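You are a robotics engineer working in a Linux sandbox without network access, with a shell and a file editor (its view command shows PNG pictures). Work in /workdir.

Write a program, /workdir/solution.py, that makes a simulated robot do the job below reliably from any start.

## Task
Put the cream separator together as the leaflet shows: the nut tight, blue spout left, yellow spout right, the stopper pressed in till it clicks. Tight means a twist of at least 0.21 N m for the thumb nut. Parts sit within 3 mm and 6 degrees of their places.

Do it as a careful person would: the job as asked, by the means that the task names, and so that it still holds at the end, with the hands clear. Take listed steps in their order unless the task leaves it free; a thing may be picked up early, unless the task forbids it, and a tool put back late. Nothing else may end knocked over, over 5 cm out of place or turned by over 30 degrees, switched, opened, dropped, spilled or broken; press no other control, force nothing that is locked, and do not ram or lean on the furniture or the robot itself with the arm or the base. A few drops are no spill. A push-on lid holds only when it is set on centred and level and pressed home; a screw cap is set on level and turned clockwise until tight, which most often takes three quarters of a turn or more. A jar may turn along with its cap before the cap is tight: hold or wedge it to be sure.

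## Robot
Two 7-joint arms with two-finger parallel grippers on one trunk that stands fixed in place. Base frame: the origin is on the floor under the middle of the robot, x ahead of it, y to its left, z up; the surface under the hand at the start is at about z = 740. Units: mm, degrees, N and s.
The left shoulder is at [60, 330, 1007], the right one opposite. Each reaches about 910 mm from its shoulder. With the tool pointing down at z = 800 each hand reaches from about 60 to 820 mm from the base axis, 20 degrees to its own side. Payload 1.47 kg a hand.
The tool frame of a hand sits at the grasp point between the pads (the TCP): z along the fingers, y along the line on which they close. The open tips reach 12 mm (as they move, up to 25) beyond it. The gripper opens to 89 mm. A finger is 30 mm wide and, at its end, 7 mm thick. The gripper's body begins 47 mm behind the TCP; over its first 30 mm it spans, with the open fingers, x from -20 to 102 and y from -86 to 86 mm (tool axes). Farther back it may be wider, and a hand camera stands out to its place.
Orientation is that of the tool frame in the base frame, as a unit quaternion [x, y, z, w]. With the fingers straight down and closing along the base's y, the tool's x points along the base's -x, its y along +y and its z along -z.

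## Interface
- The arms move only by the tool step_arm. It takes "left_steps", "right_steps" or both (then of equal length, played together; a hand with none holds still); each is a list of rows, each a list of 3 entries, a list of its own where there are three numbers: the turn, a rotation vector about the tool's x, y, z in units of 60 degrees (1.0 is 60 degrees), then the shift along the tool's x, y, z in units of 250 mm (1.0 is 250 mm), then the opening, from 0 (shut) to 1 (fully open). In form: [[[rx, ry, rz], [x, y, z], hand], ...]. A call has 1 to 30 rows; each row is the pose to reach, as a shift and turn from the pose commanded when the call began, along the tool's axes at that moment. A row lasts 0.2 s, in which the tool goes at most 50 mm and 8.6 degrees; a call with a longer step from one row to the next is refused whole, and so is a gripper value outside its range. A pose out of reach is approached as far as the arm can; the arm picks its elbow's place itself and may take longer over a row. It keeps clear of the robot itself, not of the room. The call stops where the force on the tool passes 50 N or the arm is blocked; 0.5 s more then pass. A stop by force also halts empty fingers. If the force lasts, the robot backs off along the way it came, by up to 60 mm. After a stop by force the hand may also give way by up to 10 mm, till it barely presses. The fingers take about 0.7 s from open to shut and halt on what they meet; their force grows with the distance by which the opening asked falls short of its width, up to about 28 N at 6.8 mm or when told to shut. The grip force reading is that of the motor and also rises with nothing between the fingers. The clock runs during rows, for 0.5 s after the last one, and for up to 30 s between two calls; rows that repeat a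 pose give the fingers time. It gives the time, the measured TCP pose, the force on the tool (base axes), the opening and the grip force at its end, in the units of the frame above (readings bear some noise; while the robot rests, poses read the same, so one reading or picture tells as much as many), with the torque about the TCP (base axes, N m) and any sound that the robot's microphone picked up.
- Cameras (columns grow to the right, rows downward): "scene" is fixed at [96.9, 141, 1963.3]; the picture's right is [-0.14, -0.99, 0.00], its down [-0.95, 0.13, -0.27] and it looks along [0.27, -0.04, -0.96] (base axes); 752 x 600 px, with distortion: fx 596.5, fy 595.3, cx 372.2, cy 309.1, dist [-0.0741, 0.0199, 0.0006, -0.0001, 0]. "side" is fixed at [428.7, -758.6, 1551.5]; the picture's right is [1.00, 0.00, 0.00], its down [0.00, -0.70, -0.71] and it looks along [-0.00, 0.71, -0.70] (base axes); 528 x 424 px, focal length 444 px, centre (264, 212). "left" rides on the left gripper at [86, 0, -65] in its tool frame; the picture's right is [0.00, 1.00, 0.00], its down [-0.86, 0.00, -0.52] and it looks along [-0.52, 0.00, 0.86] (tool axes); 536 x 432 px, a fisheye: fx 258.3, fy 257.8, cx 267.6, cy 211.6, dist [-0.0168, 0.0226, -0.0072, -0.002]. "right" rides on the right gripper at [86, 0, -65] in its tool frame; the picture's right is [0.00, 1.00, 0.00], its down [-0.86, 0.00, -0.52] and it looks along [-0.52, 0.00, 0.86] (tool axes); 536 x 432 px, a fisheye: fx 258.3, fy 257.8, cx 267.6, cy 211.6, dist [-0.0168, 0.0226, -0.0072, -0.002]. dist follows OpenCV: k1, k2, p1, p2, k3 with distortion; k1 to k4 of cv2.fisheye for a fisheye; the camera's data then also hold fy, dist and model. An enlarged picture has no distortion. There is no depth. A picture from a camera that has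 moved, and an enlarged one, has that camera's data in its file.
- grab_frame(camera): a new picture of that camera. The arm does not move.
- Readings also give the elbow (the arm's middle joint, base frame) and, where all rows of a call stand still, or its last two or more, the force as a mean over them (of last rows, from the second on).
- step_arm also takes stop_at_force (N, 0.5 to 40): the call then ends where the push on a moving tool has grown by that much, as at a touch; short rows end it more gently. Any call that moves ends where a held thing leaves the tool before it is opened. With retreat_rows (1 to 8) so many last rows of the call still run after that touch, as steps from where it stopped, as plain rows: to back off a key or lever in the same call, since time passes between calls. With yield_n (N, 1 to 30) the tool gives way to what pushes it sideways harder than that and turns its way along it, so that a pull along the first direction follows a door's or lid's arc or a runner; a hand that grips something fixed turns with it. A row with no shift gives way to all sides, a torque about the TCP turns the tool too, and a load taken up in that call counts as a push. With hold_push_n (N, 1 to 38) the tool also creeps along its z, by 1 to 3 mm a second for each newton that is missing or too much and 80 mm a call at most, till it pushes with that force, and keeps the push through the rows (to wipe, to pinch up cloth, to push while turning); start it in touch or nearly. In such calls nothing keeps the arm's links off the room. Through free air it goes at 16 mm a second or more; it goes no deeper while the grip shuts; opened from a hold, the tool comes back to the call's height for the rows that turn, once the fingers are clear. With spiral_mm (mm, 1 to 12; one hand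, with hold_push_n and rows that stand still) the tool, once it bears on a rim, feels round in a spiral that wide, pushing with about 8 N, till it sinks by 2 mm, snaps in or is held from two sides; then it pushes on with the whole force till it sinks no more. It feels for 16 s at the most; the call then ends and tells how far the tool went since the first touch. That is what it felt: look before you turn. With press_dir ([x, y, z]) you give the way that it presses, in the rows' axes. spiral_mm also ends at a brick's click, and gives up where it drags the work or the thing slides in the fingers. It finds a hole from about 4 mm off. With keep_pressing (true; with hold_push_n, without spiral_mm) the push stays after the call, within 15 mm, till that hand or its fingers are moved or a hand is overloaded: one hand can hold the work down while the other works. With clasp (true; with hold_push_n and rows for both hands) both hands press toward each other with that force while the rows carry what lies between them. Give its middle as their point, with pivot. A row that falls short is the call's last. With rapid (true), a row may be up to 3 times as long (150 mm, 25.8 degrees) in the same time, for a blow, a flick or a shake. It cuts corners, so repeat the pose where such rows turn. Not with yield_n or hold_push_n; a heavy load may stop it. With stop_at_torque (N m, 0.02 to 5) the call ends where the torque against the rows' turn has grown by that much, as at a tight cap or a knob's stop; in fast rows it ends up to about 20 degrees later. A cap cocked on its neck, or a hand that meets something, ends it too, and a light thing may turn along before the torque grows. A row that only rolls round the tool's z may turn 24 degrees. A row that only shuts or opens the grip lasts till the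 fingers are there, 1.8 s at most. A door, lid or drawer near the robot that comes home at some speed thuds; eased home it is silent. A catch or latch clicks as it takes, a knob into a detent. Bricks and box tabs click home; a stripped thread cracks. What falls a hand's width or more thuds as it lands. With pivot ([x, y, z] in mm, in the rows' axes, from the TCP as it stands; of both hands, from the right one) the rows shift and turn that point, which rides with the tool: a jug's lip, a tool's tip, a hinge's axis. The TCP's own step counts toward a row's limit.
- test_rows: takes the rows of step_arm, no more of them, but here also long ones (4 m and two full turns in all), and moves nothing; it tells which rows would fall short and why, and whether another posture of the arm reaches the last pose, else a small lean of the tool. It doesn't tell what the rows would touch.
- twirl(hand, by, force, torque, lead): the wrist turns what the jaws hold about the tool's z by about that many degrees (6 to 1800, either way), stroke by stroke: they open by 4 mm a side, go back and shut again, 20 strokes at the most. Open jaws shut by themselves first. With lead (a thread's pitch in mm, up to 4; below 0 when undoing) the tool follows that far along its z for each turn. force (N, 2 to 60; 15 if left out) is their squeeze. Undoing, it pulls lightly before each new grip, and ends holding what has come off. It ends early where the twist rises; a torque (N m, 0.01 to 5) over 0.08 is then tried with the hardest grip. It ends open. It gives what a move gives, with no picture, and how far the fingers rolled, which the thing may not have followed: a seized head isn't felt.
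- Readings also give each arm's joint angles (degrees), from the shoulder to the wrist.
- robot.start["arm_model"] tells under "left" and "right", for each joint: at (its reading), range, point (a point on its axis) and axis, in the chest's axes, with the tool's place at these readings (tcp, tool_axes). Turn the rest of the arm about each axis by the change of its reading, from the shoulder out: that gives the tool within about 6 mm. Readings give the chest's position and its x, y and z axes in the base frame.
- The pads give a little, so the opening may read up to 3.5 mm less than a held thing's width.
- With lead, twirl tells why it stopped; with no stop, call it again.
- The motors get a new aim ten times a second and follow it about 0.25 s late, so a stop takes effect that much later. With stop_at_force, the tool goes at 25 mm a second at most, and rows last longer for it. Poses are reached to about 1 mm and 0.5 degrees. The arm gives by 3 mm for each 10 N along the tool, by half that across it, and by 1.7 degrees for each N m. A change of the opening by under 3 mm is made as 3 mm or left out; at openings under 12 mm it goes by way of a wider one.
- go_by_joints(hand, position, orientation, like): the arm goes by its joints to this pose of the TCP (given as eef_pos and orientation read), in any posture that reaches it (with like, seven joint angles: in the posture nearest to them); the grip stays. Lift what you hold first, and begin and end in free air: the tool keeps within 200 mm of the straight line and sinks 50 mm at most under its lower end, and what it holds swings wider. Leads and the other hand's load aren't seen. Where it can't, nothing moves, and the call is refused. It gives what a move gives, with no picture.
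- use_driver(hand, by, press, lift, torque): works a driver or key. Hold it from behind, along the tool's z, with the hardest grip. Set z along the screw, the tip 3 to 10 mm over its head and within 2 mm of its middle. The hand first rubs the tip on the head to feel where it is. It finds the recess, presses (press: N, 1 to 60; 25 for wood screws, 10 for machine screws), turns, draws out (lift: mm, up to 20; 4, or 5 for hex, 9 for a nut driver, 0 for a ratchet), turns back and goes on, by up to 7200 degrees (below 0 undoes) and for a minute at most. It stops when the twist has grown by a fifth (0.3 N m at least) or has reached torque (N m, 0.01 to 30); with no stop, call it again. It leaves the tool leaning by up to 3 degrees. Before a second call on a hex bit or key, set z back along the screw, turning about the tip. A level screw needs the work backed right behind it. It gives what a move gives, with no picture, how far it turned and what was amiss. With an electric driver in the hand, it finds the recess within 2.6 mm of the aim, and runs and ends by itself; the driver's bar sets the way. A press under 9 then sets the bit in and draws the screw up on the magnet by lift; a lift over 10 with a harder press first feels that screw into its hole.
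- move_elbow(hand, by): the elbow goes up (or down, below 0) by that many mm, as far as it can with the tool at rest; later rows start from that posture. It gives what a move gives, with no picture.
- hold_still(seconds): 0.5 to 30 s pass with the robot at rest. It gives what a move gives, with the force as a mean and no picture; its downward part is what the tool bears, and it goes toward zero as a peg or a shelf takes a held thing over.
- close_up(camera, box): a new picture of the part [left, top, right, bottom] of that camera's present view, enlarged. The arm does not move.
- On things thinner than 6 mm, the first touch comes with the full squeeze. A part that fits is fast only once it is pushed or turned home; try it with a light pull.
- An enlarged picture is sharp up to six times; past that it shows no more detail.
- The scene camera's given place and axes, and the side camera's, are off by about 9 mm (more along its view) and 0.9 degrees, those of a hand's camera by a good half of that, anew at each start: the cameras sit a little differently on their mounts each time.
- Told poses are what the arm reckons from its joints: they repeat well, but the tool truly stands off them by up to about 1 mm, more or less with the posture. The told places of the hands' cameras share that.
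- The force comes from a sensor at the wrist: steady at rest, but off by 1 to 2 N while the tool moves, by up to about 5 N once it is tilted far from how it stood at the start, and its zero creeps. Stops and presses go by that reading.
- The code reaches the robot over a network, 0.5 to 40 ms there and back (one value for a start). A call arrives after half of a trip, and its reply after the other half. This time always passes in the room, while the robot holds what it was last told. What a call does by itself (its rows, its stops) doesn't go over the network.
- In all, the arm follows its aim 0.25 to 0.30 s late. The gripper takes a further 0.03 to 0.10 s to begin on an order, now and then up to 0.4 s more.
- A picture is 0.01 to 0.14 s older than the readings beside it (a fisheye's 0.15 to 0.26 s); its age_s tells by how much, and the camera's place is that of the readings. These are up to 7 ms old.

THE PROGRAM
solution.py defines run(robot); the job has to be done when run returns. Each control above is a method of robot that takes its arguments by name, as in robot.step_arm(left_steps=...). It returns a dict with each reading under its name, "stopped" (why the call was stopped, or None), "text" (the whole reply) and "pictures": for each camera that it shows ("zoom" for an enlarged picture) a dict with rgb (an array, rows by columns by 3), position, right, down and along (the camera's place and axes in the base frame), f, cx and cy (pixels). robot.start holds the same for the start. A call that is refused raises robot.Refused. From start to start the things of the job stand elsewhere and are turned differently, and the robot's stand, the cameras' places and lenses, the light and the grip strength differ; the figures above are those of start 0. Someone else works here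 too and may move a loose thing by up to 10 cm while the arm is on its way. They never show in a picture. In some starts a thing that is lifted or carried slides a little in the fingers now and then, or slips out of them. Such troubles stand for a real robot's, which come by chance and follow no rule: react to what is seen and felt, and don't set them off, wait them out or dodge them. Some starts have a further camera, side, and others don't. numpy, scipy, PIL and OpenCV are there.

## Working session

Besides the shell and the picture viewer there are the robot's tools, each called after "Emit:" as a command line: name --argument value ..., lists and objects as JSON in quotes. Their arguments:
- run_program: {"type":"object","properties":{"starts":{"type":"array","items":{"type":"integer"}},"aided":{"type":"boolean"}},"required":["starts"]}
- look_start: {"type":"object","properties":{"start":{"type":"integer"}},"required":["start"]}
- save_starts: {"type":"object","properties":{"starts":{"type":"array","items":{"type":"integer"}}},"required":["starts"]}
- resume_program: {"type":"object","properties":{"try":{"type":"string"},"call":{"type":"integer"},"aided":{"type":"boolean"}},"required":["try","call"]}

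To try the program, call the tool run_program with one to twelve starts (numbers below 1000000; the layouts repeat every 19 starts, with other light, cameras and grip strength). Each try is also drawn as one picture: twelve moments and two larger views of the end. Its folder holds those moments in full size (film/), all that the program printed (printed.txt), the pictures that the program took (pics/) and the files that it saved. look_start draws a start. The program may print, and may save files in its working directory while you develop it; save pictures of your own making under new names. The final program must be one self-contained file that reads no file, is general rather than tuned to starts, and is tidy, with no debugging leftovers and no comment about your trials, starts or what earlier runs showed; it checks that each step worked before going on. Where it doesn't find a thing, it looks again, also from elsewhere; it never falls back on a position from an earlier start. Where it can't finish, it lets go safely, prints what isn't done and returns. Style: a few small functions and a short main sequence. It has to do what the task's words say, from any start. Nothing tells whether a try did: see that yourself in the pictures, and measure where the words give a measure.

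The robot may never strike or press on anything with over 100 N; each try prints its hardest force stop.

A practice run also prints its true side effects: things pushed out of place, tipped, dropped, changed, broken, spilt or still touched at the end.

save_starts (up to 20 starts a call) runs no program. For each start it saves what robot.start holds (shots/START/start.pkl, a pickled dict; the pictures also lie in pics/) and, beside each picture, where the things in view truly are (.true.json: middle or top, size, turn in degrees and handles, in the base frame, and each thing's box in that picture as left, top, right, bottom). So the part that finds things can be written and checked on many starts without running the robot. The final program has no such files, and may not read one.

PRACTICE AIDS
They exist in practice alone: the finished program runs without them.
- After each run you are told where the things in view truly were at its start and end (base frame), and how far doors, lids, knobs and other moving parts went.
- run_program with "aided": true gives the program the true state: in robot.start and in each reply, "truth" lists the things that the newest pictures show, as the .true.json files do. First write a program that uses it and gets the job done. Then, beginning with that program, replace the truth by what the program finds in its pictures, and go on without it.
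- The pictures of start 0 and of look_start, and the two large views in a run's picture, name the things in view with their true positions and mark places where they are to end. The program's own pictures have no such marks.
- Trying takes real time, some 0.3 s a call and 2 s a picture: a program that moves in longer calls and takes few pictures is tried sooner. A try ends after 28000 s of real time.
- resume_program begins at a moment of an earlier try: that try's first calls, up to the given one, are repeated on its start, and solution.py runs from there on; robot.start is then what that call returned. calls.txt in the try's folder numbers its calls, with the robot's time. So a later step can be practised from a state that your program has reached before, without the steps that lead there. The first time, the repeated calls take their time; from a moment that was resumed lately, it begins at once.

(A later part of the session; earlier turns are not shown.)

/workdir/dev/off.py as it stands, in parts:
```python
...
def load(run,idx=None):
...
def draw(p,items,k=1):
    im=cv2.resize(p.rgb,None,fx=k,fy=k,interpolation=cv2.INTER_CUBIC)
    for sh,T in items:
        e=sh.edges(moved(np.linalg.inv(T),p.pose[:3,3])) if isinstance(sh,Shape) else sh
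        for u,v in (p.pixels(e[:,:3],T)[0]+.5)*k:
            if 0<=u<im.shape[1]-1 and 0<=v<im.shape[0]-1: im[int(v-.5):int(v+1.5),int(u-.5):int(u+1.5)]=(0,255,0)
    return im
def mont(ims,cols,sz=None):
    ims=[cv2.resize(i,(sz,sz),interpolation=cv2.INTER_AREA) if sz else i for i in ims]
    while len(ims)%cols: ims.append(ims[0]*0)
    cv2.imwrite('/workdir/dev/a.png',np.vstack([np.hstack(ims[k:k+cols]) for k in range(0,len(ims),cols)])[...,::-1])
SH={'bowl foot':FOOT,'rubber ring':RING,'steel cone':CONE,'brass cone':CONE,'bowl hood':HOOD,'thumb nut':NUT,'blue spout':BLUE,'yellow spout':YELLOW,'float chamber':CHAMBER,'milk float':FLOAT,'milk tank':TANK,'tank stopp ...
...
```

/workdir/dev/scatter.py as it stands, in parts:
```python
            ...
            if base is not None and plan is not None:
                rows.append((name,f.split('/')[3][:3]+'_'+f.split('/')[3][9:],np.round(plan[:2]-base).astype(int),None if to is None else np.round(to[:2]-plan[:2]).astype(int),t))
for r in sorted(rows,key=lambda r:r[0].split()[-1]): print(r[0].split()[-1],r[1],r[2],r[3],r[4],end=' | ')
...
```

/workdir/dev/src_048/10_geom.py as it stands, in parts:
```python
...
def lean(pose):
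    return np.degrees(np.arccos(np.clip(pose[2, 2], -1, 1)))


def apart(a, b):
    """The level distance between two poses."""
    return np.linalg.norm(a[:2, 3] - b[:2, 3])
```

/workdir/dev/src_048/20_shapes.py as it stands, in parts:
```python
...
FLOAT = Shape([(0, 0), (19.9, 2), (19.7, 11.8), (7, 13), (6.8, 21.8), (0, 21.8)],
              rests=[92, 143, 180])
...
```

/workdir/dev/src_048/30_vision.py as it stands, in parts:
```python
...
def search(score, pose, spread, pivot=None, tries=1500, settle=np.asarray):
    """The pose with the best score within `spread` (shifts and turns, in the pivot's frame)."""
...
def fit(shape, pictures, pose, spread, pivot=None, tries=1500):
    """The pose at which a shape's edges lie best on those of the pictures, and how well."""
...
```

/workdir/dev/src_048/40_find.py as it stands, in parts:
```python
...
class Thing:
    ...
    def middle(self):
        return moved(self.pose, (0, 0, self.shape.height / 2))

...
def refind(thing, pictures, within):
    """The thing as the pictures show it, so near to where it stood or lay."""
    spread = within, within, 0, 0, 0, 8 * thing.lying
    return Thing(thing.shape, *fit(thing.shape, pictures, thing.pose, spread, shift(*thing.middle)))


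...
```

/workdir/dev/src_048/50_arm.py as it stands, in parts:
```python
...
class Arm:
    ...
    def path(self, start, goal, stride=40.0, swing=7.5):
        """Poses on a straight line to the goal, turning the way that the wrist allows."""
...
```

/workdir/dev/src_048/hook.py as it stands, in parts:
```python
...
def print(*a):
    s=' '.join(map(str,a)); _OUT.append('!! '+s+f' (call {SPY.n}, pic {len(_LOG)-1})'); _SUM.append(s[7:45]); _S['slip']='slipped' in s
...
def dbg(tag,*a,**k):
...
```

Emit:
run_program --starts '[165,166,168,170,171,172,174,175,176,177,178,180]'

```text
start 165: the program ran to its end; ended at 1049 s after 598 calls; force stops 0; side effects: none; picture: runs/049_start165/film.png
truly, at the start (base frame, mm): bowl foot middle [265.0, 281.0, 755.0], turned 154.0 degrees; rubber ring middle [330.0, 597.0, 744.0], turned -135.0 degrees; steel cone middle [638.0, 209.0, 749.0], turned 34.0 degrees; steel cone middle [472.0, 550.0, 749.0], turned -129.0 degrees; steel cone middle [390.0, 287.0, 749.0], turned 134.0 degrees; brass cone middle [273.0, 128.0, 749.0], turned -67.0 degrees; bowl hood middle [326.0, 393.0, 768.0], turned 163.0 degrees; blue spout middle [319.0, -69.0, 765.0], turned -66.0 degrees; yellow spout middle [675.0, 10.0, 764.0], turned -41.0 degrees; float chamber middle [455.0, -273.0, 761.0], turned -170.0 degrees; milk float middle [529.0, 265.0, 751.0], turned 59.0 degrees; milk tank middle [675.0, -353.0, 777.0], turned 31.0 degrees; thumb nut middle [415.0, 374.0, 747.0], turned 20.0 degrees; tank stopper middle [558.0, 414.0, 750.0], turned 127.0 degrees; tap block middle [492.0, 417.0, 751.0], turned -93.0 degrees
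truly, at the end (base frame, mm): bowl foot middle [430.0, 100.0, 809.0], turned 138.0 degrees; rubber ring middle [430.0, 100.0, 808.0], turned 99.0 degrees; steel cone middle [430.0, 99.0, 842.0], turned 59.0 degrees; steel cone middle [430.0, 100.0, 824.0], turned -162.0 degrees; steel cone middle [430.0, 100.0, 833.0], turned 88.0 degrees; brass cone middle [430.0, 100.0, 851.0], turned -70.0 degrees; bowl hood middle [430.0, 99.0, 840.0], turned 116.0 degrees; blue spout middle [431.0, 131.0, 816.0], turned 89.0 degrees; yellow spout middle [431.0, 67.0, 859.0], turned -89.0 degrees; float chamber middle [430.0, 100.0, 898.0], turned -125.0 degrees; milk float middle [430.0, 99.0, 900.0], turned 44.0 degrees; milk tank middle [431.0, 101.0, 951.0], turned 91.0 degrees; thumb nut middle [430.0, 100.0, 876.0], turned 33.0 degrees; tank stopper middle [431.0, 101.0, 968.0], turned 57.0 degrees; tap block middle [492.0, 417.0, 751.0], turned -93.0 degrees
arator is put together. | base [430 100] elbow 445 1178 real 2221

start 166: the program ran to its end; ended at 1121 s after 637 calls; force stops 0; side effects: none; picture: runs/049_start166/film.png
truly, at the start (base frame, mm): bowl foot middle [300.0, 231.0, 755.0], turned -26.0 degrees; rubber ring middle [411.0, 256.0, 744.0], turned -22.0 degrees; steel cone middle [323.0, 116.0, 749.0], turned 128.0 degrees; steel cone middle [563.0, 411.0, 749.0], turned -32.0 degrees; steel cone middle [397.0, 373.0, 749.0], turned -119.0 degrees; brass cone middle [507.0, 170.0, 749.0], turned 124.0 degrees; bowl hood middle [302.0, 454.0, 768.0], turned 68.0 degrees; blue spout middle [311.0, -39.0, 765.0], turned 77.0 degrees; yellow spout middle [576.0, -87.0, 764.0], turned 33.0 degrees; float chamber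 middle [302.0, -222.0, 761.0], turned 18.0 degrees; milk float middle [475.0, 518.0, 751.0], turned -31.0 degrees; milk tank middle [486.0, -353.0, 777.0], turned 120.0 degrees; thumb nut middle [507.0, 289.0, 747.0], turned -112.0 degrees; tank stopper middle [627.0, 296.0, 750.0], turned -22.0 degrees; tap block middle [570.0, 310.0, 751.0], turned -90.0 degrees; separator leaflet middle [788.0, 423.0, 873.0], turned -91.0 degrees
truly, at the end (base frame, mm): bowl foot middle [430.0, 50.0, 809.0], turned -43.0 degrees; rubber ring middle [430.0, 50.0, 808.0], turned -100.0 degrees; steel cone middle [430.0, 50.0, 824.0], turned 158.0 degrees; steel cone middle [430.0, 49.0, 842.0], turned -75.0 degrees; steel cone middle [430.0, 49.0, 833.0], turned -165.0 degrees; brass cone middle [430.0, 49.0, 851.0], turned 10.0 degrees; bowl hood middle [430.0, 49.0, 840.0], turned 29.0 degrees; blue spout middle [430.0, 82.0, 816.0], turned 91.0 degrees; yellow spout middle [431.0, 18.0, 859.0], turned -90.0 degrees; float chamber middle [430.0, 50.0, 898.0], turned -12.0 degrees; milk float middle [430.0, 49.0, 900.0], turned -76.0 degrees; milk tank middle [430.0, 50.0, 951.0], turned -180.0 degrees; thumb nut middle [430.0, 50.0, 876.0], turned -60.0 degrees; tank stopper middle [430.0, 50.0, 968.0], turned -126.0 degrees; tap block middle [570.0, 310.0, 751.0], turned -90.0 degrees
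arator is put together. | base [430 50] elbow 423 1158 real 2305

start 168: the program ran to its end; ended at 1053 s after 600 calls; force stops 0; side effects: none; picture: runs/049_start168/film.png
truly, at the start (base frame, mm): bowl foot middle [278.0, 387.0, 755.0], turned 127.0 degrees; rubber ring middle [296.0, 221.0, 744.0], turned -92.0 degrees; steel cone middle [628.0, 159.0, 749.0], turned -104.0 degrees; steel cone middle [588.0, 430.0, 749.0], turned 56.0 degrees; steel cone middle [383.0, 339.0, 749.0], turned 15.0 degrees; brass cone middle [477.0, 297.0, 749.0], turned 52.0 degrees; bowl hood middle [412.0, 186.0, 768.0], turned -25.0 degrees; blue spout middle [343.0, -179.0, 765.0], turned -177.0 degrees; yellow spout middle [592.0, -143.0, 764.0], turned 75.0 degrees; float chamber middle [316.0, -376.0, 761.0], turned -55.0 degrees; milk float middle [339.0, 505.0, 751.0], turned 126.0 degrees; milk tank middle [510.0, -399.0, 777.0], turned 137.0 degrees; thumb nut middle [539.0, 156.0, 747.0], turned -172.0 degrees; tank stopper middle [642.0, 295.0, 750.0], turned -43.0 degrees
truly, at the end (base frame, mm): bowl foot middle [430.0, 50.0, 809.0], turned 81.0 degrees; rubber ring middle [430.0, 50.0, 808.0], turned 8.0 degrees; steel cone middle [430.0, 49.0, 842.0], turned -94.0 degrees; steel cone middle [430.0, 49.0, 833.0], turned 4.0 degrees; steel cone middle [430.0, 50.0, 824.0], turned -6.0 degrees; brass cone middle [430.0, 49.0, 851.0], turned 17.0 degrees; bowl hood middle [430.0, 50.0, 840.0], turned -60.0 degrees; blue spout middle [430.0, 82.0, 816.0], turned 89.0 degrees; yellow spout middle [431.0, 18.0, 859.0], turned -89.0 degrees; float chamber middle [430.0, 51.0, 898.0], turned 3.0 degrees; milk float middle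 [429.0, 51.0, 900.0], turned 82.0 degrees; milk tank middle [430.0, 51.0, 951.0], turned -162.0 degrees; thumb nut middle [430.0, 50.0, 876.0], turned -178.0 degrees; tank stopper middle [430.0, 51.0, 968.0], turned -127.0 degrees; tap block middle [570.0, 310.0, 751.0], turned -90.0 degrees
arator is put together. | base [429 50] elbow 394 1164 real 2240

start 170: the program ran to its end; ended at 1331 s after 763 calls; force stops 0; side effects: none; picture: runs/049_start170/film.png
truly, at the start (base frame, mm): bowl foot middle [428.0, 88.0, 755.0], turned 156.0 degrees; rubber ring middle [403.0, 223.0, 744.0], turned 47.0 degrees; steel cone middle [711.0, 67.0, 749.0], turned -163.0 degrees; steel cone middle [695.0, 397.0, 749.0], turned 13.0 degrees; steel cone middle [451.0, 444.0, 749.0], turned 50.0 degrees; brass cone middle [517.0, 361.0, 749.0], turned 178.0 degrees; bowl hood middle [552.0, 475.0, 768.0], turned -115.0 degrees; blue spout middle [429.0, -239.0, 765.0], turned -94.0 degrees; yellow spout middle [715.0, -217.0, 764.0], turned 71.0 degrees; float chamber middle [412.0, -422.0, 761.0], turned -100.0 degrees; milk float middle [514.0, 222.0, 751.0], turned -48.0 degrees; milk tank middle [594.0, -455.0, 777.0], turned -147.0 degrees; thumb nut middle [555.0, 145.0, 747.0], turned 85.0 degrees; tank stopper middle [717.0, 178.0, 750.0], turned 79.0 degrees
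truly, at the end (base frame, mm): bowl foot middle [530.0, 0.0, 809.0], turned 128.0 degrees; rubber ring middle [530.0, 0.0, 808.0], turned -9.0 degrees; steel cone middle [530.0, 0.0, 833.0], turned 148.0 degrees; steel cone middle [530.0, 0.0, 842.0], turned 10.0 degrees; steel cone middle [530.0, 0.0, 824.0], turned 18.0 degrees; brass cone middle [530.0, 0.0, 851.0], turned 142.0 degrees; bowl hood middle [530.0, -1.0, 841.0], turned -166.0 degrees; blue spout middle [529.0, 33.0, 816.0], turned 91.0 degrees; yellow spout middle [530.0, -32.0, 859.0], turned -91.0 degrees; float chamber middle [530.0, 0.0, 898.0], turned -56.0 degrees; milk float middle [514.0, 222.0, 751.0], turned -48.0 degrees; milk tank middle [594.0, -455.0, 777.0], turned -147.0 degrees; thumb nut middle [530.0, 0.0, 876.0], turned -121.0 degrees; tank stopper middle [717.0, 178.0, 750.0], turned 79.0 degrees
(rubber ring): the fingers shut to 0.0 | (rubber ring): it does not sit in its  | (rubber ring): no hand can get there | (milk float): it is nowhere to be seen | (milk float): it is nowhere to be seen | (milk float): it is nowhere to be seen | e: put_on (milk float), free_stopper ( | base [531 1] elbow 466 1155 real 3324

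start 171: the program ran to its end; ended at 1098 s after 622 calls; force stops 0; side effects: none; picture: runs/049_start171/film.png
truly, at the start (base frame, mm): bowl foot middle [315.0, 180.0, 755.0], turned -111.0 degrees; rubber ring middle [369.0, 333.0, 744.0], turned 68.0 degrees; steel cone middle [432.0, 590.0, 749.0], turned -4.0 degrees; steel cone middle [719.0, 162.0, 749.0], turned -12.0 degrees; steel cone middle [404.0, 440.0, 749.0], turned 84.0 degrees; brass cone middle [468.0, 362.0, 749.0], turned 35.0 degrees; bowl hood middle [256.0, 294.0, 768.0], turned 64.0 degrees; blue spout middle [334.0, -36.0, 765.0], turned 105.0 degrees; yellow spout middle [488.0, -131.0, 764.0], turned -90.0 degrees; float chamber middle [405.0, -345.0, 761.0], turned 105.0 degrees; milk float middle [272.0, 439.0, 751.0], turned 55.0 degrees; milk tank middle [651.0, -259.0, 777.0], turned 70.0 degrees; thumb nut middle [420.0, 211.0, 747.0], turned 137.0 degrees; tank stopper middle [684.0, 109.0, 750.0], turned -57.0 degrees; tap block middle [570.0, 360.0, 751.0], turned -90.0 degrees; separator leaflet middle [800.0, 438.0, 873.0], turned -92.0 degrees
truly, at the end (base frame, mm): bowl foot middle [431.0, 100.0, 809.0], turned -82.0 degrees; rubber ring middle [430.0, 99.0, 808.0], turned -43.0 degrees; steel cone middle [430.0, 100.0, 833.0], turned -49.0 degrees; steel cone middle [430.0, 99.0, 842.0], turned -77.0 degrees; steel cone middle [430.0, 100.0, 824.0], turned 54.0 degrees; brass cone middle [430.0, 99.0, 851.0], turned 1.0 degrees; bowl hood middle [430.0, 100.0, 841.0], turned 44.0 degrees; blue spout middle [431.0, 132.0, 816.0], turned 89.0 degrees; yellow spout middle [430.0, 68.0, 859.0], turned -91.0 degrees; float chamber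 middle [430.0, 99.0, 898.0], turned 149.0 degrees; milk float middle [430.0, 100.0, 900.0], turned 25.0 degrees; milk tank middle [430.0, 100.0, 951.0], turned 114.0 degrees; thumb nut middle [430.0, 100.0, 876.0], turned -122.0 degrees; tank stopper middle [430.0, 100.0, 968.0], turned 40.0 degrees; tap block middle [570.0, 360.0, 751.0], turned -90.0 degrees
arator is put together. | base [430 100] elbow 487 1141 real 2288

start 172: the program ran to its end; ended at 1110 s after 643 calls; force stops 0; side effects: none; picture: runs/049_start172/film.png
truly, at the start (base frame, mm): bowl foot middle [374.0, 311.0, 755.0], turned 102.0 degrees; rubber ring middle [498.0, 230.0, 744.0], turned -177.0 degrees; steel cone middle [568.0, 379.0, 749.0], turned 108.0 degrees; steel cone middle [497.0, 397.0, 749.0], turned 5.0 degrees; steel cone middle [722.0, 92.0, 749.0], turned -154.0 degrees; brass cone middle [528.0, 502.0, 749.0], turned 13.0 degrees; bowl hood middle [517.0, 144.0, 768.0], turned 146.0 degrees; blue spout middle [406.0, -21.0, 765.0], turned 67.0 degrees; yellow spout middle [674.0, -180.0, 764.0], turned -35.0 degrees; float chamber middle [436.0, -478.0, 761.0], turned 148.0 degrees; milk float middle [727.0, 321.0, 751.0], turned -98.0 degrees; milk tank middle [622.0, -450.0, 777.0], turned 83.0 degrees; thumb nut middle [654.0, 141.0, 747.0], turned 55.0 degrees; tank stopper middle [734.0, 254.0, 750.0], turned 160.0 degrees; tap block middle [675.0, 237.0, 751.0], turned -100.0 degrees
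truly, at the end (base frame, mm): bowl foot middle [530.0, 0.0, 809.0], turned 74.0 degrees; rubber ring middle [530.0, 0.0, 808.0], turned -159.0 degrees; steel cone middle [530.0, 0.0, 833.0], turned 74.0 degrees; steel cone middle [530.0, 0.0, 824.0], turned -24.0 degrees; steel cone middle [530.0, 0.0, 842.0], turned 175.0 degrees; brass cone middle [530.0, 0.0, 851.0], turned -35.0 degrees; bowl hood middle [530.0, 1.0, 840.0], turned 158.0 degrees; blue spout middle [531.0, 32.0, 816.0], turned 89.0 degrees; yellow spout middle [530.0, -33.0, 859.0], turned -90.0 degrees; float chamber middle [531.0, 0.0, 898.0], turned -169.0 degrees; milk float middle [530.0, 0.0, 900.0], turned -146.0 degrees; milk tank middle [531.0, 0.0, 951.0], turned 128.0 degrees; thumb nut middle [530.0, 0.0, 876.0], turned 153.0 degrees; tank stopper middle [531.0, 0.0, 968.0], turned -126.0 degrees
(steel cone): it slipped out of the fi | opper (milk tank): it slipped out of t | arator is put together. | base [530 0] elbow 423 1130 real 2341

start 174: the program ran to its end; ended at 1139 s after 643 calls; force stops 0; side effects: none; picture: runs/049_start174/film.png
truly, at the start (base frame, mm): bowl foot middle [330.0, 13.0, 755.0], turned 147.0 degrees; rubber ring middle [673.0, 299.0, 744.0], turned 38.0 degrees; steel cone middle [330.0, 127.0, 749.0], turned 48.0 degrees; steel cone middle [507.0, 384.0, 749.0], turned 8.0 degrees; steel cone middle [406.0, 232.0, 749.0], turned -29.0 degrees; brass cone middle [739.0, -29.0, 749.0], turned 173.0 degrees; bowl hood middle [413.0, 144.0, 768.0], turned 11.0 degrees; blue spout middle [348.0, -257.0, 765.0], turned -97.0 degrees; yellow spout middle [513.0, -235.0, 764.0], turned -109.0 degrees; float chamber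 middle [423.0, -493.0, 761.0], turned 130.0 degrees; milk float middle [411.0, 392.0, 751.0], turned 115.0 degrees; milk tank middle [718.0, -415.0, 777.0], turned -51.0 degrees; thumb nut middle [511.0, 178.0, 747.0], turned -174.0 degrees; tank stopper middle [603.0, 113.0, 750.0], turned 135.0 degrees; tap block middle [620.0, 210.0, 751.0], turned -90.0 degrees
truly, at the end (base frame, mm): bowl foot middle [480.0, -50.0, 809.0], turned 134.0 degrees; rubber ring middle [480.0, -50.0, 808.0], turned -105.0 degrees; steel cone middle [480.0, -51.0, 824.0], turned 31.0 degrees; steel cone middle [480.0, -50.0, 842.0], turned -26.0 degrees; steel cone middle [480.0, -51.0, 833.0], turned -52.0 degrees; brass cone middle [480.0, -50.0, 851.0], turned 153.0 degrees; bowl hood middle [480.0, -50.0, 840.0], turned -6.0 degrees; blue spout middle [480.0, -18.0, 816.0], turned 90.0 degrees; yellow spout middle [480.0, -83.0, 859.0], turned -90.0 degrees; float chamber middle [480.0, -51.0, 898.0], turned -169.0 degrees; milk float middle [480.0, -50.0, 900.0], turned 55.0 degrees; milk tank middle [480.0, -50.0, 951.0], turned -51.0 degrees; thumb nut middle [480.0, -50.0, 876.0], turned 170.0 degrees; tank stopper middle [480.0, -50.0, 968.0], turned 42.0 degrees
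(brass cone): the fingers shut to 0.0  | (thumb nut): it slipped out of the fin | arator is put together. | base [480 -50] elbow 433 1140 real 2265

start 175: the program ran to its end; ended at 1233 s after 703 calls; force stops 0; side effects: none; picture: runs/049_start175/film.png
truly, at the start (base frame, mm): bowl foot middle [324.0, 217.0, 755.0], turned 19.0 degrees; rubber ring middle [409.0, 416.0, 744.0], turned 74.0 degrees; steel cone middle [570.0, 343.0, 749.0], turned 54.0 degrees; steel cone middle [545.0, 221.0, 749.0], turned -97.0 degrees; steel cone middle [451.0, 149.0, 749.0], turned 95.0 degrees; brass cone middle [320.0, -150.0, 749.0], turned 8.0 degrees; bowl hood middle [432.0, 64.0, 768.0], turned -153.0 degrees; blue spout middle [368.0, -297.0, 765.0], turned -93.0 degrees; yellow spout middle [526.0, -236.0, 764.0], turned 107.0 degrees; float chamber middle [443.0, -553.0, 761.0], turned -4.0 degrees; milk float middle [659.0, -3.0, 751.0], turned -158.0 degrees; milk tank middle [758.0, -425.0, 777.0], turned 15.0 degrees; thumb nut middle [540.0, 57.0, 747.0], turned 53.0 degrees; tank stopper middle [668.0, 101.0, 750.0], turned 70.0 degrees
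truly, at the end (base frame, mm): bowl foot middle [480.0, -50.0, 809.0], turned -14.0 degrees; rubber ring middle [480.0, -51.0, 808.0], turned -176.0 degrees; steel cone middle [480.0, -51.0, 842.0], turned 5.0 degrees; steel cone middle [480.0, -50.0, 824.0], turned -130.0 degrees; steel cone middle [480.0, -50.0, 833.0], turned 78.0 degrees; brass cone middle [480.0, -50.0, 851.0], turned 19.0 degrees; bowl hood middle [480.0, -51.0, 840.0], turned 143.0 degrees; blue spout middle [480.0, -18.0, 816.0], turned 91.0 degrees; yellow spout middle [480.0, -82.0, 859.0], turned -89.0 degrees; float chamber middle [480.0, -50.0, 898.0], turned 57.0 degrees; milk float middle [480.0, -49.0, 900.0], turned -143.0 degrees; milk tank middle [480.0, -50.0, 951.0], turned -14.0 degrees; thumb nut middle [480.0, -50.0, 876.0], turned 108.0 degrees; tank stopper middle [480.0, -50.0, 968.0], turned 48.0 degrees
(rubber ring): it slipped out of the f | (steel cone): it slipped out of the fi | (milk tank): it slipped out of the fin | arator is put together. | base [479 -51] elbow 420 1170 real 2516

start 176: the program ran to its end; ended at 1672 s after 846 calls; force stops 0; side effects: sr cream is still touched; picture: runs/049_start176/film.png
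truly, at the start (base frame, mm): bowl foot middle [331.0, 64.0, 755.0], turned -20.0 degrees; rubber ring middle [345.0, 197.0, 744.0], turned -39.0 degrees; steel cone middle [443.0, 89.0, 749.0], turned -79.0 degrees; steel cone middle [388.0, 363.0, 749.0], turned 17.0 degrees; steel cone middle [654.0, 311.0, 749.0], turned -110.0 degrees; brass cone middle [533.0, 109.0, 749.0], turned -3.0 degrees; bowl hood middle [456.0, 216.0, 768.0], turned -7.0 degrees; blue spout middle [371.0, -175.0, 765.0], turned 117.0 degrees; yellow spout middle [580.0, -251.0, 764.0], turned 12.0 degrees; float chamber middle [393.0, -392.0, 761.0], turned 8.0 degrees; milk float middle [546.0, 273.0, 751.0], turned -17.0 degrees; milk tank middle [597.0, -513.0, 777.0], turned 76.0 degrees; thumb nut middle [396.0, -17.0, 747.0], turned 86.0 degrees; tank stopper middle [617.0, 82.0, 750.0], turned -147.0 degrees; tap block middle [620.0, 210.0, 751.0], turned -90.0 degrees
truly, at the end (base frame, mm): bowl foot middle [480.0, -50.0, 809.0], turned -48.0 degrees; rubber ring middle [480.0, -50.0, 808.0], turned 70.0 degrees; steel cone middle [480.0, -50.0, 824.0], turned -93.0 degrees; steel cone middle [480.0, -50.0, 833.0], turned -32.0 degrees; steel cone middle [480.0, -51.0, 842.0], turned -152.0 degrees; brass cone middle [480.0, -51.0, 851.0], turned -34.0 degrees; bowl hood middle [480.0, -50.0, 840.0], turned -24.0 degrees; blue spout middle [480.0, -19.0, 816.0], turned 90.0 degrees; yellow spout middle [222.0, -131.0, 740.0], turned 66.0 degrees; float chamber middle [393.0, -392.0, 761.0], turned 8.0 degrees; milk float middle [546.0, 273.0, 751.0], turned -17.0 degrees; milk tank middle [597.0, -513.0, 777.0], turned 76.0 degrees; thumb nut middle [480.0, -50.0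, 876.0], turned 110.0 degrees; tank stopper middle [617.0, 82.0, 750.0], turned -147.0 degrees
(rubber ring): the fingers shut to 0.0 | (rubber ring): it slipped out of the f | (steel cone): it slipped out of the fi | (yellow spout): it slipped out of the  | (yellow spout): it is nowhere to be se | (yellow spout): it is nowhere to be se | (yellow spout): it is nowhere to be se | e: put_on (yellow spout), put_on (floa | base [480 -50] elbow 507 1199 real 4586

start 177: the program ran to its end; ended at 1211 s after 704 calls; force stops 0; side effects: none; picture: runs/049_start177/film.png
truly, at the start (base frame, mm): bowl foot middle [525.0, 201.0, 755.0], turned -36.0 degrees; rubber ring middle [256.0, 435.0, 744.0], turned -52.0 degrees; steel cone middle [603.0, 79.0, 749.0], turned 43.0 degrees; steel cone middle [274.0, 44.0, 749.0], turned 75.0 degrees; steel cone middle [336.0, 284.0, 749.0], turned -167.0 degrees; brass cone middle [632.0, 362.0, 749.0], turned 108.0 degrees; bowl hood middle [489.0, 448.0, 768.0], turned -162.0 degrees; blue spout middle [324.0, -148.0, 765.0], turned -84.0 degrees; yellow spout middle [524.0, -116.0, 764.0], turned -67.0 degrees; float chamber middle [303.0, -364.0, 761.0], turned -166.0 degrees; milk float middle [337.0, 441.0, 751.0], turned 7.0 degrees; milk tank middle [534.0, -416.0, 777.0], turned 82.0 degrees; thumb nut middle [445.0, 214.0, 747.0], turned -76.0 degrees; tank stopper middle [634.0, 139.0, 750.0], turned -120.0 degrees; tap block middle [624.0, 210.0, 751.0], turned -91.0 degrees
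truly, at the end (base frame, mm): bowl foot middle [430.0, 50.0, 809.0], turned -50.0 degrees; rubber ring middle [431.0, 50.0, 808.0], turned 168.0 degrees; steel cone middle [430.0, 50.0, 833.0], turned 10.0 degrees; steel cone middle [430.0, 50.0, 824.0], turned 70.0 degrees; steel cone middle [430.0, 50.0, 842.0], turned 160.0 degrees; brass cone middle [430.0, 50.0, 850.0], turned 160.0 degrees; bowl hood middle [431.0, 50.0, 840.0], turned 151.0 degrees; blue spout middle [430.0, 82.0, 816.0], turned 90.0 degrees; yellow spout middle [430.0, 18.0, 859.0], turned -90.0 degrees; float chamber middle [430.0, 50.0, 898.0], turned -153.0 degrees; milk float middle [429.0, 51.0, 900.0], turned 160.0 degrees; milk tank middle [429.0, 50.0, 951.0], turned 126.0 degrees; thumb nut middle [430.0, 50.0, 875.0], turned -137.0 degrees; tank stopper middle [429.0, 50.0, 968.0], turned 37.0 degrees
(brass cone): the fingers shut to 0.0  | (milk float): it slipped out of the fi | (milk tank): it slipped out of the fin | arator is put together. | base [430 50] elbow 471 1115 real 2446

start 178: the program ran to its end; ended at 1713 s after 825 calls; force stops 0; side effects: none; picture: runs/049_start178/film.png
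truly, at the start (base frame, mm): bowl foot middle [444.0, 229.0, 755.0], turned -153.0 degrees; rubber ring middle [330.0, -83.0, 744.0], turned -37.0 degrees; steel cone middle [749.0, -58.0, 749.0], turned 179.0 degrees; steel cone middle [353.0, 120.0, 749.0], turned -68.0 degrees; steel cone middle [348.0, 375.0, 749.0], turned -94.0 degrees; brass cone middle [335.0, 11.0, 749.0], turned 54.0 degrees; bowl hood middle [339.0, 271.0, 768.0], turned 94.0 degrees; blue spout middle [356.0, -263.0, 765.0], turned -83.0 degrees; yellow spout middle [664.0, -206.0, 764.0], turned -18.0 degrees; float chamber middle [409.0, -528.0, 761.0], turned -140.0 degrees; milk float middle [503.0, 409.0, 751.0], turned -179.0 degrees; milk tank middle [623.0, -503.0, 777.0], turned -44.0 degrees; thumb nut middle [587.0, 107.0, 747.0], turned -73.0 degrees; tank stopper middle [673.0, 130.0, 750.0], turned -180.0 degrees
truly, at the end (base frame, mm): bowl foot middle [480.0, -51.0, 809.0], turned 178.0 degrees; rubber ring middle [481.0, -51.0, 808.0], turned -101.0 degrees; steel cone middle [895.0, -171.0, 754.0], turned 89.0 degrees; steel cone middle [480.0, -51.0, 824.0], turned -85.0 degrees; steel cone middle [552.0, 76.0, 754.0], turned 76.0 degrees; brass cone middle [335.0, 11.0, 749.0], turned 54.0 degrees; bowl hood middle [339.0, 271.0, 768.0], turned 94.0 degrees; blue spout middle [356.0, -263.0, 765.0], turned -83.0 degrees; yellow spout middle [664.0, -206.0, 764.0], turned -18.0 degrees; float chamber middle [409.0, -528.0, 761.0], turned -140.0 degrees; milk float middle [503.0, 409.0, 751.0], turned -179.0 degrees; milk tank middle [623.0, -503.0, 777.0], turned -44.0 degrees; thumb nut middle [587.0, 107.0, 747.0], turned -73.0 degrees; tank stopper middle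 [673.0, 130.0, 750.0], turned -180.0 degrees
(rubber ring): it slipped out of the f | (steel cone): it slipped out of the fi | (steel cone): it slipped out of the fi | (steel cone): it slipped out of the fi | (steel cone): it slipped out of the fi | (steel cone): it slipped out of the fi | (steel cone): no hand can get there | (steel cone): no hand can get there | (steel cone): no hand can get there | (steel cone): no hand can get there | e: put_on (steel cone), put_on (steel  | base [479 -51] elbow 514 1141 real 4677

start 180: the program ran to its end; ended at 1037 s after 600 calls; force stops 0; side effects: none; picture: runs/049_start180/film.png
truly, at the start (base frame, mm): bowl foot middle [542.0, 165.0, 755.0], turned -29.0 degrees; rubber ring middle [405.0, 365.0, 744.0], turned -76.0 degrees; steel cone middle [750.0, 59.0, 749.0], turned 164.0 degrees; steel cone middle [430.0, 534.0, 749.0], turned -68.0 degrees; steel cone middle [446.0, 264.0, 749.0], turned 166.0 degrees; brass cone middle [644.0, 201.0, 749.0], turned -175.0 degrees; bowl hood middle [497.0, 376.0, 768.0], turned 170.0 degrees; blue spout middle [425.0, -49.0, 765.0], turned 95.0 degrees; yellow spout middle [655.0, -121.0, 764.0], turned -174.0 degrees; float chamber middle [412.0, -458.0, 761.0], turned 72.0 degrees; milk float middle [465.0, 453.0, 751.0], turned 150.0 degrees; milk tank middle [592.0, -428.0, 777.0], turned -70.0 degrees; thumb nut middle [631.0, 380.0, 747.0], turned -156.0 degrees; tank stopper middle [706.0, 232.0, 750.0], turned 71.0 degrees
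truly, at the end (base frame, mm): bowl foot middle [530.0, 50.0, 809.0], turned -149.0 degrees; rubber ring middle [531.0, 50.0, 808.0], turned -159.0 degrees; steel cone middle [530.0, 50.0, 842.0], turned 102.0 degrees; steel cone middle [530.0, 50.0, 833.0], turned -113.0 degrees; steel cone middle [530.0, 50.0, 824.0], turned 165.0 degrees; brass cone middle [530.0, 50.0, 851.0], turned 102.0 degrees; bowl hood middle [530.0, 50.0, 840.0], turned 117.0 degrees; blue spout middle [530.0, 81.0, 816.0], turned 91.0 degrees; yellow spout middle [530.0, 18.0, 859.0], turned -90.0 degrees; float chamber middle [530.0, 50.0, 898.0], turned 118.0 degrees; milk float middle [531.0, 50.0, 900.0], turned 104.0 degrees; milk tank middle [530.0, 49.0, 951.0], turned -25.0 degrees; thumb nut middle [530.0, 50.0, 876.0], turned -58.0 degrees; tank stopper middle [530.0, 49.0, 968.0], turned 47.0 degrees
arator is put together. | base [530 50] elbow 440 1138 real 2224
```

```bash
cd /workdir && cp -r src dev/src_049; ls -la runs/049_start170 | tail -7 | cut -c24-; grep -a '^survey' runs/049_start170/dbg.txt; grep -a -A22 '== put_on rubber' runs/049_start170/dbg.txt | cut -c1-110; grep -a -A12 '== put_on milk float' runs/049_start170/dbg.txt | cut -c1-110; echo; grep -a -A10 '== put_on yellow' runs/049_start176/dbg.txt | cut -c1-110; echo;  grep -a 'plan\|turn\|!!\|==\|call\|bring\|inward' runs/049_start178/dbg.txt | sed -n '12,50p' | cut -c1-90
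```

```text
ent     7638 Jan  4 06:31 dbg.txt
ent     4096 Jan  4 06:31 film
ent  1674097 Jan  1  1970 film.png
ent 59335929 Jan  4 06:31 log.pkl
ent    12288 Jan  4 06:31 pics
ent      323 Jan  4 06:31 printed.txt
ent    78122 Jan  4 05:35 solution.py
survey [531.1 0.9]0.2 [530.0 -0.1]0.1 leaf[814 209] miank62 blout31 yeout27 boood24 ruing23 booot23 thnut23 flber22 stone21 mioat20 taock20 stone19 brone18 stone16 taper16
== put_on rubber ring call 115 t 181 cpu 114
 confirm p25 ev32 d[0.1 0.1 0.0 0.0 0.0 0.0]
 plan left tw124 tilt35 [430 220 771] tw64 tilt35 [536 -25 835]
 hover p26 ev25 d[-0.6 1.7 0.0 0.0 0.0 0.0]
!! put_on (rubber ring): the fingers shut to 0.0 mm and not to 4.5 mm (call 134, pic 26)
 confirm p29 ev27 d[-0.4 0.4 0.0 0.0 0.0 0.0]
 plan left tw117 tilt35 [448 149 771] tw64 tilt35 [536 -25 835]
 hover p30 ev25 d[-0.4 2.0 0.0 0.0 0.0 0.0]
 inward [80.0 0.0 171.1]
 held p31 ev21 d[-0.7 -2.4 5.7 2.0 -7.5 0.1] w4.4
 held p32 ev16 d[-0.7 0.5 -0.4 0.0 0.0 -0.0] w4.4
 lower [0.5 0.1 0.0]
 elbow left 151 [-18.0 48.0 78.0 90.0 -47.0 81.0 28.0] [12.0 23.0 28.0 93.0 -12.0 66.0 8.0]
 inspect p33 ev35 d[1.1 -2.7 3.8 9.6 9.3 -0.1]
 inspect p34 ev33 d[1.6 -3.0 4.8 10.0 7.8 0.0]
 inspect p35 ev33 d[1.5 -3.0 4.6 10.0 8.1 0.0]
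!! put_on (rubber ring): it does not sit in its place (call 177, pic 35)
 inspect p36 ev35 d[1.3 -2.9 4.1 9.8 8.9 -0.0]
 inspect p37 ev34 d[1.6 -3.0 4.7 9.8 8.0 -0.0]
 inspect p38 ev34 d[1.5 -3.0 4.5 9.8 7.9 -0.0]
!! put_on (rubber ring): no hand can get there (call 188, pic 38)
 inspect p39 ev34 d[1.3 -2.8 3.8 10.0 9.3 -0.1]
== put_on steel cone call 193 t 305 cpu 138
== put_on milk float call 488 t 885 cpu 265
 confirm p100 ev11 d[-0.1 -0.1 0.0 0.0 0.0 0.0]
 confirm p103 ev10 d[-0.1 -0.5 0.0 0.0 0.0 0.0]
 confirm p106 ev10 d[0.2 1.1 0.0 0.0 0.0 0.0]
 confirm p112 ev10 d[0.1 0.7 0.0 0.0 0.0 0.0]
 elbow left 133 [25.0 -52.0 -21.0 137.0 -16.0 92.0 11.0] [7.0 -48.0 -11.0 137.0 -8.0 90.0 -0.0]
 confirm p118 ev4 d[-5.8 2.8 1.6 17.7 14.0 -3.6]
 elbow right -110 [8.0 -57.0 -20.0 156.0 -22.0 65.0 20.0] [-15.0 -54.0 -1.0 157.0 -1.0 61.0 2.0]
 confirm p120 ev3 d[6.9 10.3 1.3 -12.1 -10.0 1.7]
 confirm p122 ev4 d[5.2 -1.5 1.2 18.7 -10.1 1.7]
 confirm p124 ev8 d[-1.7 -1.1 1.4 -3.8 -14.5 -7.8]
!! put_on (milk float): it is nowhere to be seen (call 601, pic 124)
 elbow left 96 [43.0 -47.0 -21.0 152.0 -21.0 58.0 18.0] [38.0 -45.0 -18.0 152.0 -17.0 57.0 14.0]

== put_on yellow spout call 458 t 868 cpu 263
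 confirm p88 ev45 d[0.1 0.3 0.9 0.0 -0.3 0.0]
 plan right tw12 tilt0 [528 -214 797] tw-107 tilt0 [529 -36 891]
 hover p89 ev49 d[-0.1 -0.1 0.0 -0.0 0.0 0.0]
  call 479: thud stopped in row 1 (right hand): the held thing left the tool; the commanded pose is now the me
!! put_on (yellow spout): it slipped out of the fingers (call 479, pic 89)
  lies 
 confirm p102 ev10 d[2.7 -4.0 3.8 -9.3 18.8 -9.8]
 confirm p104 ev12 d[4.1 -0.1 3.9 10.0 -6.8 -10.6]
 confirm p106 ev17 d[-4.2 8.9 5.2 -13.1 1.0 -0.4]
!! put_on (yellow spout): it is nowhere to be seen (call 553, pic 106)

 plan left tw5 tilt-8 [349 122 778] tw-3 tilt-8 [476 -48 854]
 inward [100.0 0.0 171.1]
== put_on steel cone call 212 t 325 cpu 146
 plan left tw5 tilt-15 [346 373 779] tw-3 tilt-15 [478 -50 863]
 inward [100.0 0.0 171.1]
  call 233: thud stopped in row 4 (left hand): the held thing left the tool; the commanded
!! put_on (steel cone): it slipped out of the fingers (call 233, pic 43)
 turn left [408.4 312.5 773.5] 3 180 [446.9 151.2 767.2] -119 126
 bring left [446.9 151.2 794.1] 840.0
  call 264: None stopped in row 10 (left hand): the held thing left the tool; the commande
!! put_on (steel cone): it slipped out of the fingers (call 264, pic 49)
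 turn left [431.1 259.0 773.5] 11 180 [446.9 151.2 767.2] -119 126
 bring left [446.9 151.2 793.5] 840.0
 plan right tw10 tilt22 [747 -59 780] tw49 tilt22 [479 -52 864]
  call 317: thud stopped in row 9 (right hand): the held thing left the tool; the commande
!! put_on (steel cone): it slipped out of the fingers (call 317, pic 57)
 turn left [428.1 128.8 773.5] -1 180 [446.9 151.2 767.2] -119 126
 bring left [446.9 151.2 793.8] 840.0
 turn left [433.3 127.7 773.5] -2 180 [446.9 151.2 767.2] -119 126
 bring left [446.9 151.2 794.1] 840.0
 turn left [436.4 137.9 775.2] -86 168 [447.4 336.5 766.0] 140 120
 bring left [447.4 336.5 793.0] 840.0
  call 449: None stopped in row 4 (left hand): the held thing left the tool; the commanded
!! put_on (steel cone): it slipped out of the fingers (call 449, pic 82)
 turn left [435.9 125.8 773.5] -1 180 [446.9 151.2 767.2] -119 126
 bring left [446.9 151.2 793.5] 840.0
 turn left [437.3 135.8 775.4] -90 168 [447.4 152.0 766.0] -121 120
 bring left [447.4 152.0 793.5] 840.0
 plan left tw-4 tilt0 [442 146 776] tw12 tilt0 [479 -51 861]
  call 569: None stopped in row 6 (left hand): the held thing left the tool; the commanded
!! put_on (steel cone): it slipped out of the fingers (call 569, pic 104)
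!! put_on (steel cone): no hand can get there (call 634, pic 119)
!! put_on (steel cone): no hand can get there (call 693, pic 132)
!! put_on (steel cone): no hand can get there (call 753, pic 145)
!! put_on (steel cone): no hand can get there (call 822, pic 160)
!! Not done: put_on (steel cone), put_on (steel cone), put_on (brass cone), put_on (bowl h
```

```bash
cd /workdir/dev && cat > t.py <<'EOF'
from off import *
A,P=load('049_start170',range(98,104))
T=P[100].fits[0][1]
mont([P[98].rgb,P[99].rgb,draw(P[100],[(FLOAT,T)])],3,400)
for k in (98,99,100,101): print(k,Thing(FLOAT,*fit(FLOAT,[P[k]],T,(3,3,0,0,0,0))).evidence)
print(np.sqrt(FLOAT.length))
EOF
python t.py; cd ..; python - <<'EOF'
import glob,re,collections
D=collections.defaultdict(list)
for f in glob.glob('runs/0[34]*/dbg.txt'):
    if not re.search(r'/0(30|31|37|40|48|49)_',f): continue
    part=None;seen=set()
    for l in open(f):
        if l.startswith('=='): m=re.match(r'== put_on (.*) call',l); part=m and m[1].split()[-1]; seen=set()
        m=re.match(r' (confirm|hover|held|inspect) p\d+ ev(-?\d+)',l)
        if m and part and m[1] not in seen: seen.add(m[1]); D[part,m[1]].append(int(m[2]))
for p in sorted({k[0] for k in D}):
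    print(p,' | '.join(f"{t} {sorted(D[p,t])[:5]} med {sorted(D[p,t])[len(D[p,t])//2]}" for t in ('confirm','hover','held','inspect')))
EOF
```

```text
98 27.044957914120456
99 16.8141655317428
100 18.74641802321588
101 23.213125955669668
18.31726222456265
chamber confirm [33, 33, 34, 36, 36] med 42 | hover [2, 28, 32, 33, 34] med 40 | held [25, 25, 26, 27, 27] med 35 | inspect [37, 39, 39, 39, 40] med 49
cone confirm [15, 16, 17, 19, 19] med 27 | hover [23, 24, 25, 25, 25] med 32 | held [15, 15, 15, 15, 15] med 19 | inspect [16, 17, 17, 17, 17] med 21
float confirm [11, 11, 11, 12, 14] med 18 | hover [2, 16, 16, 17, 17] med 21 | held [10, 11, 11, 11, 12] med 14 | inspect [11, 14, 14, 14, 14] med 16
foot confirm [28, 30, 30, 32, 33] med 39 | hover [2, 2, 33, 36, 36] med 42 | held [27, 28, 28, 28, 28] med 34 | inspect [27, 27, 27, 28, 29] med 35
hood confirm [21, 27, 28, 28, 29] med 34 | hover [28, 28, 29, 30, 31] med 38 | held [21, 24, 25, 25, 25] med 32 | inspect [25, 26, 26, 26, 27] med 31
nut confirm [16, 17, 19, 19, 19] med 24 | hover [21, 22, 22, 22, 22] med 27 | held [19, 26, 27, 27, 28] med 32 | inspect [23, 23, 24, 25, 25] med 28
ring confirm [29, 30, 31, 31, 31] med 35 | hover [25, 25, 25, 26, 26] med 30 | held [15, 16, 17, 17, 17] med 23 | inspect [19, 21, 22, 23, 24] med 27
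spout confirm [29, 34, 35, 35, 37] med 46 | hover [3, 4, 32, 33, 34] med 49 | held [32, 32, 32, 33, 33] med 41 | inspect [34, 35, 37, 38, 39] med 47
stopper confirm [5, 6, 6, 6, 7] med 22 | hover [0, 17, 20, 20, 21] med 25 | held [6, 6, 8, 14, 15] med 25 | inspect [27, 27, 27, 27, 28] med 29
tank confirm [60, 64, 64, 66, 67] med 79 | hover [4, 49, 50, 52, 53] med 63 | held [40, 43, 43, 44, 45] med 53 | inspect [64, 64, 65, 66, 68] med 84
```

View /workdir/dev/a.png

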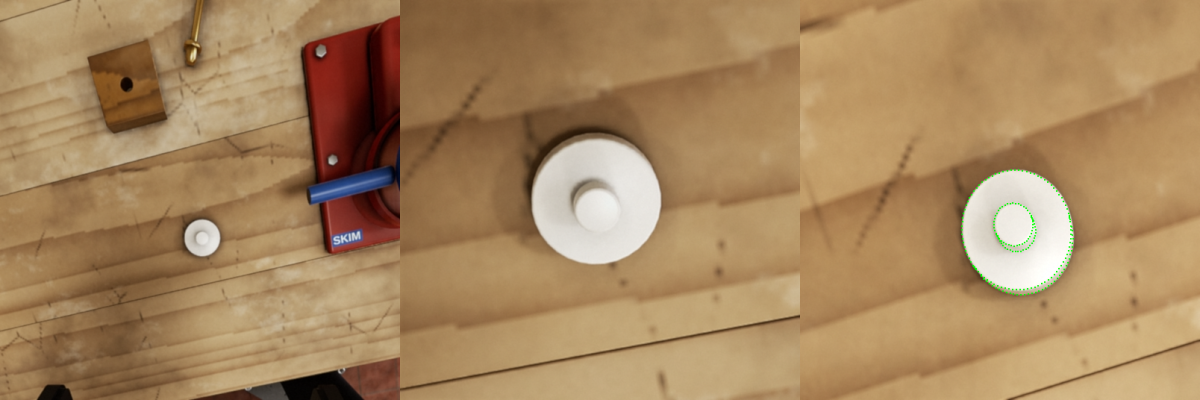

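```bash
cd /workdir/dev && cat > t.py <<'EOF'
from off import *
import re,os
from multiprocessing import Pool
def one(f):
    run=f.split('/')[3]; out=[]; part=None
    if not os.path.exists(f.replace('dbg.txt','log.pkl')): return []
    J=[]
    for l in open(f):
        if l.startswith('=='): part=l.split(' call')[0].split()[-1]
        m=re.match(r' confirm p(\d+) ev(-?\d+)',l)
        if m and (int(m[2])<17): J.append((part,int(m[1]),int(m[2])))
    J=J[:9]
    A,P=load(run,{k for _,i,_ in J for k in(i-1,i)})
    for part,i,ev in J:
        n,T,_=P[i].fits[-1]; sh=SH[n]; t=Thing(sh,T,0)
        r=[refind(t,[P[k]],2) for k in(i-1,i)]
        out.append(f'{run[-3:]} {n[-5:]} p{i} {ev}->{r[0].evidence:.0f},{r[1].evidence:.0f} d{apart(r[0].pose,r[1].pose):.1f} @{t.middle[0]:.0f},{t.middle[1]:.0f} t{lean(T):.0f}')
    return out
print(' | '.join(sum(Pool(2).map(one,sorted(glob.glob('/workdir/runs/04[89]*/dbg.txt')),1),[])))
EOF
python t.py; sed -i 's/plan=np.array(re.search(r.\\\[(\[^\\\]\]\*)\\\].,l).group(1).split(),float)$/&; tl=int(re.search(r"tilt(-?\\d+)",l)[1])/' scatter.py; sed -i 's/.astype(int),t))$/.astype(int),t,tl))/; s/^for r in sorted.*/for r in sorted(rows,key=lambda r:(r[0].split()[-1],abs(r[5]))):\n    if r[0].split()[-1] in("cone","foot","hood","nut","float"): print(r[0].split()[-1],r[5],"?" if r[3] is None else int(np.hypot(*r[3])),r[4],end=" | ")/' scatter.py; python scatter.py
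```

```text
144 float p92 15->16,15 d0.3 @735,379 t0 | 144 opper p98 16->18,14 d0.3 @627,110 t0 | 144 opper p107 16->15,10 d0.4 @627,110 t0 | 145 opper p121 7->16,-3 d3.7 @668,216 t17 | 146 float p89 15->16,16 d0.4 @529,266 t0 | 149 float p90 15->19,17 d0.6 @339,506 t0 | 165 float p90 15->19,20 d0.6 @528,266 t0 | 166 opper p97 7->9,7 d2.3 @625,311 t14 | 170  cone p60 15->26,25 d1.1 @517,361 t0 | 170 b nut p72 16->22,26 d0.8 @556,146 t0 | 170 float p100 11->17,19 d0.9 @514,222 t0 | 170 float p103 10->17,19 d1.2 @514,222 t0 | 170 float p106 10->17,19 d1.2 @514,222 t0 | 170 float p112 10->18,19 d1.8 @514,222 t0 | 170 float p118 4->1,7 d2.7 @455,-143 t78 | 170 float p120 3->5,2 d2.0 @444,-428 t82 | 170 float p122 4->7,2 d0.4 @456,-363 t82 | 175 float p104 16->21,20 d0.5 @659,-3 t0 | 176 spout p102 10->17,4 d0.3 @307,-165 t65 | 176 spout p104 12->3,22 d2.4 @421,131 t76 | 176 spout p116 12->20,4 d0.1 @420,-208 t81 | 176 spout p118 14->5,34 d4.4 @427,254 t85 | 176 spout p120 10->15,3 d5.0 @307,-163 t65 | 176 spout p137 12->4,24 d3.0 @226,-154 t84 | 176 spout p139 12->21,3 d2.3 @362,128 t71 | 176 spout p141 12->4,19 d1.8 @647,-130 t77 | 176 spout p164 15->5,27 d1.5 @424,229 t85 | 177 float p95 15->16,17 d0.4 @338,440 t0 | 178  cone p81 14->15,16 d0.4 @435,136 t129 | 178  cone p99 15->14,18 d0.6 @436,134 t128 | 178  cone p117 4->3,4 d0.6 @449,628 t129 | 178  cone p119 14->13,17 d0.2 @551,76 t129 | 178  cone p132 15->13,17 d0.2 @551,76 t129 | 178  cone p145 14->13,17 d0.3 @551,76 t129 | 178  cone p158 4->4,5 d1.4 @447,637 t100 | 178  cone p160 14->14,17 d0.4 @551,76 t129
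cone 0 3 up | cone 0 1 up | cone 0 2 up | cone 0 4 up | cone 0 9 up | cone 0 8 up | cone 0 1 up | cone 0 2 up | cone 0 17 up | cone 0 27 up | cone 0 9 up | cone 0 1 up | cone 0 371 2 | cone 0 73 up | cone 0 3 up | cone 0 ? ? | cone 0 228 tip | cone 0 155 up | cone 0 2 up | cone 0 2 up | cone 0 219 up | cone 0 3 up | cone 0 ? ? | cone -8 1 up | cone -8 30 up | cone -15 7 0 | cone -15 3 0 | cone -15 86 tip | cone -15 142 tip | cone 22 8 0 | cone -22 1 up | cone -22 5 up | cone -22 100 up | cone 22 370 tip | cone 22 361 tip | cone 33 39 up | float 0 325 0 | float -8 52 tip | float -15 75 tip | foot 0 1 0 | foot 0 1 up | foot -8 6 0 | foot -22 11 0 | foot -22 6 0 | foot -22 39 0 | hood 0 626 125 | hood 0 6 0 | hood 0 218 125 | hood 0 123 124 | hood 0 75 up | hood -15 123 125 | hood -15 211 125 | hood -22 198 0 | nut 0 ? ? | nut 0 4 0 | nut 0 2 0 | nut 0 0 0 | nut 0 14 up | nut 0 3 up | 97
```

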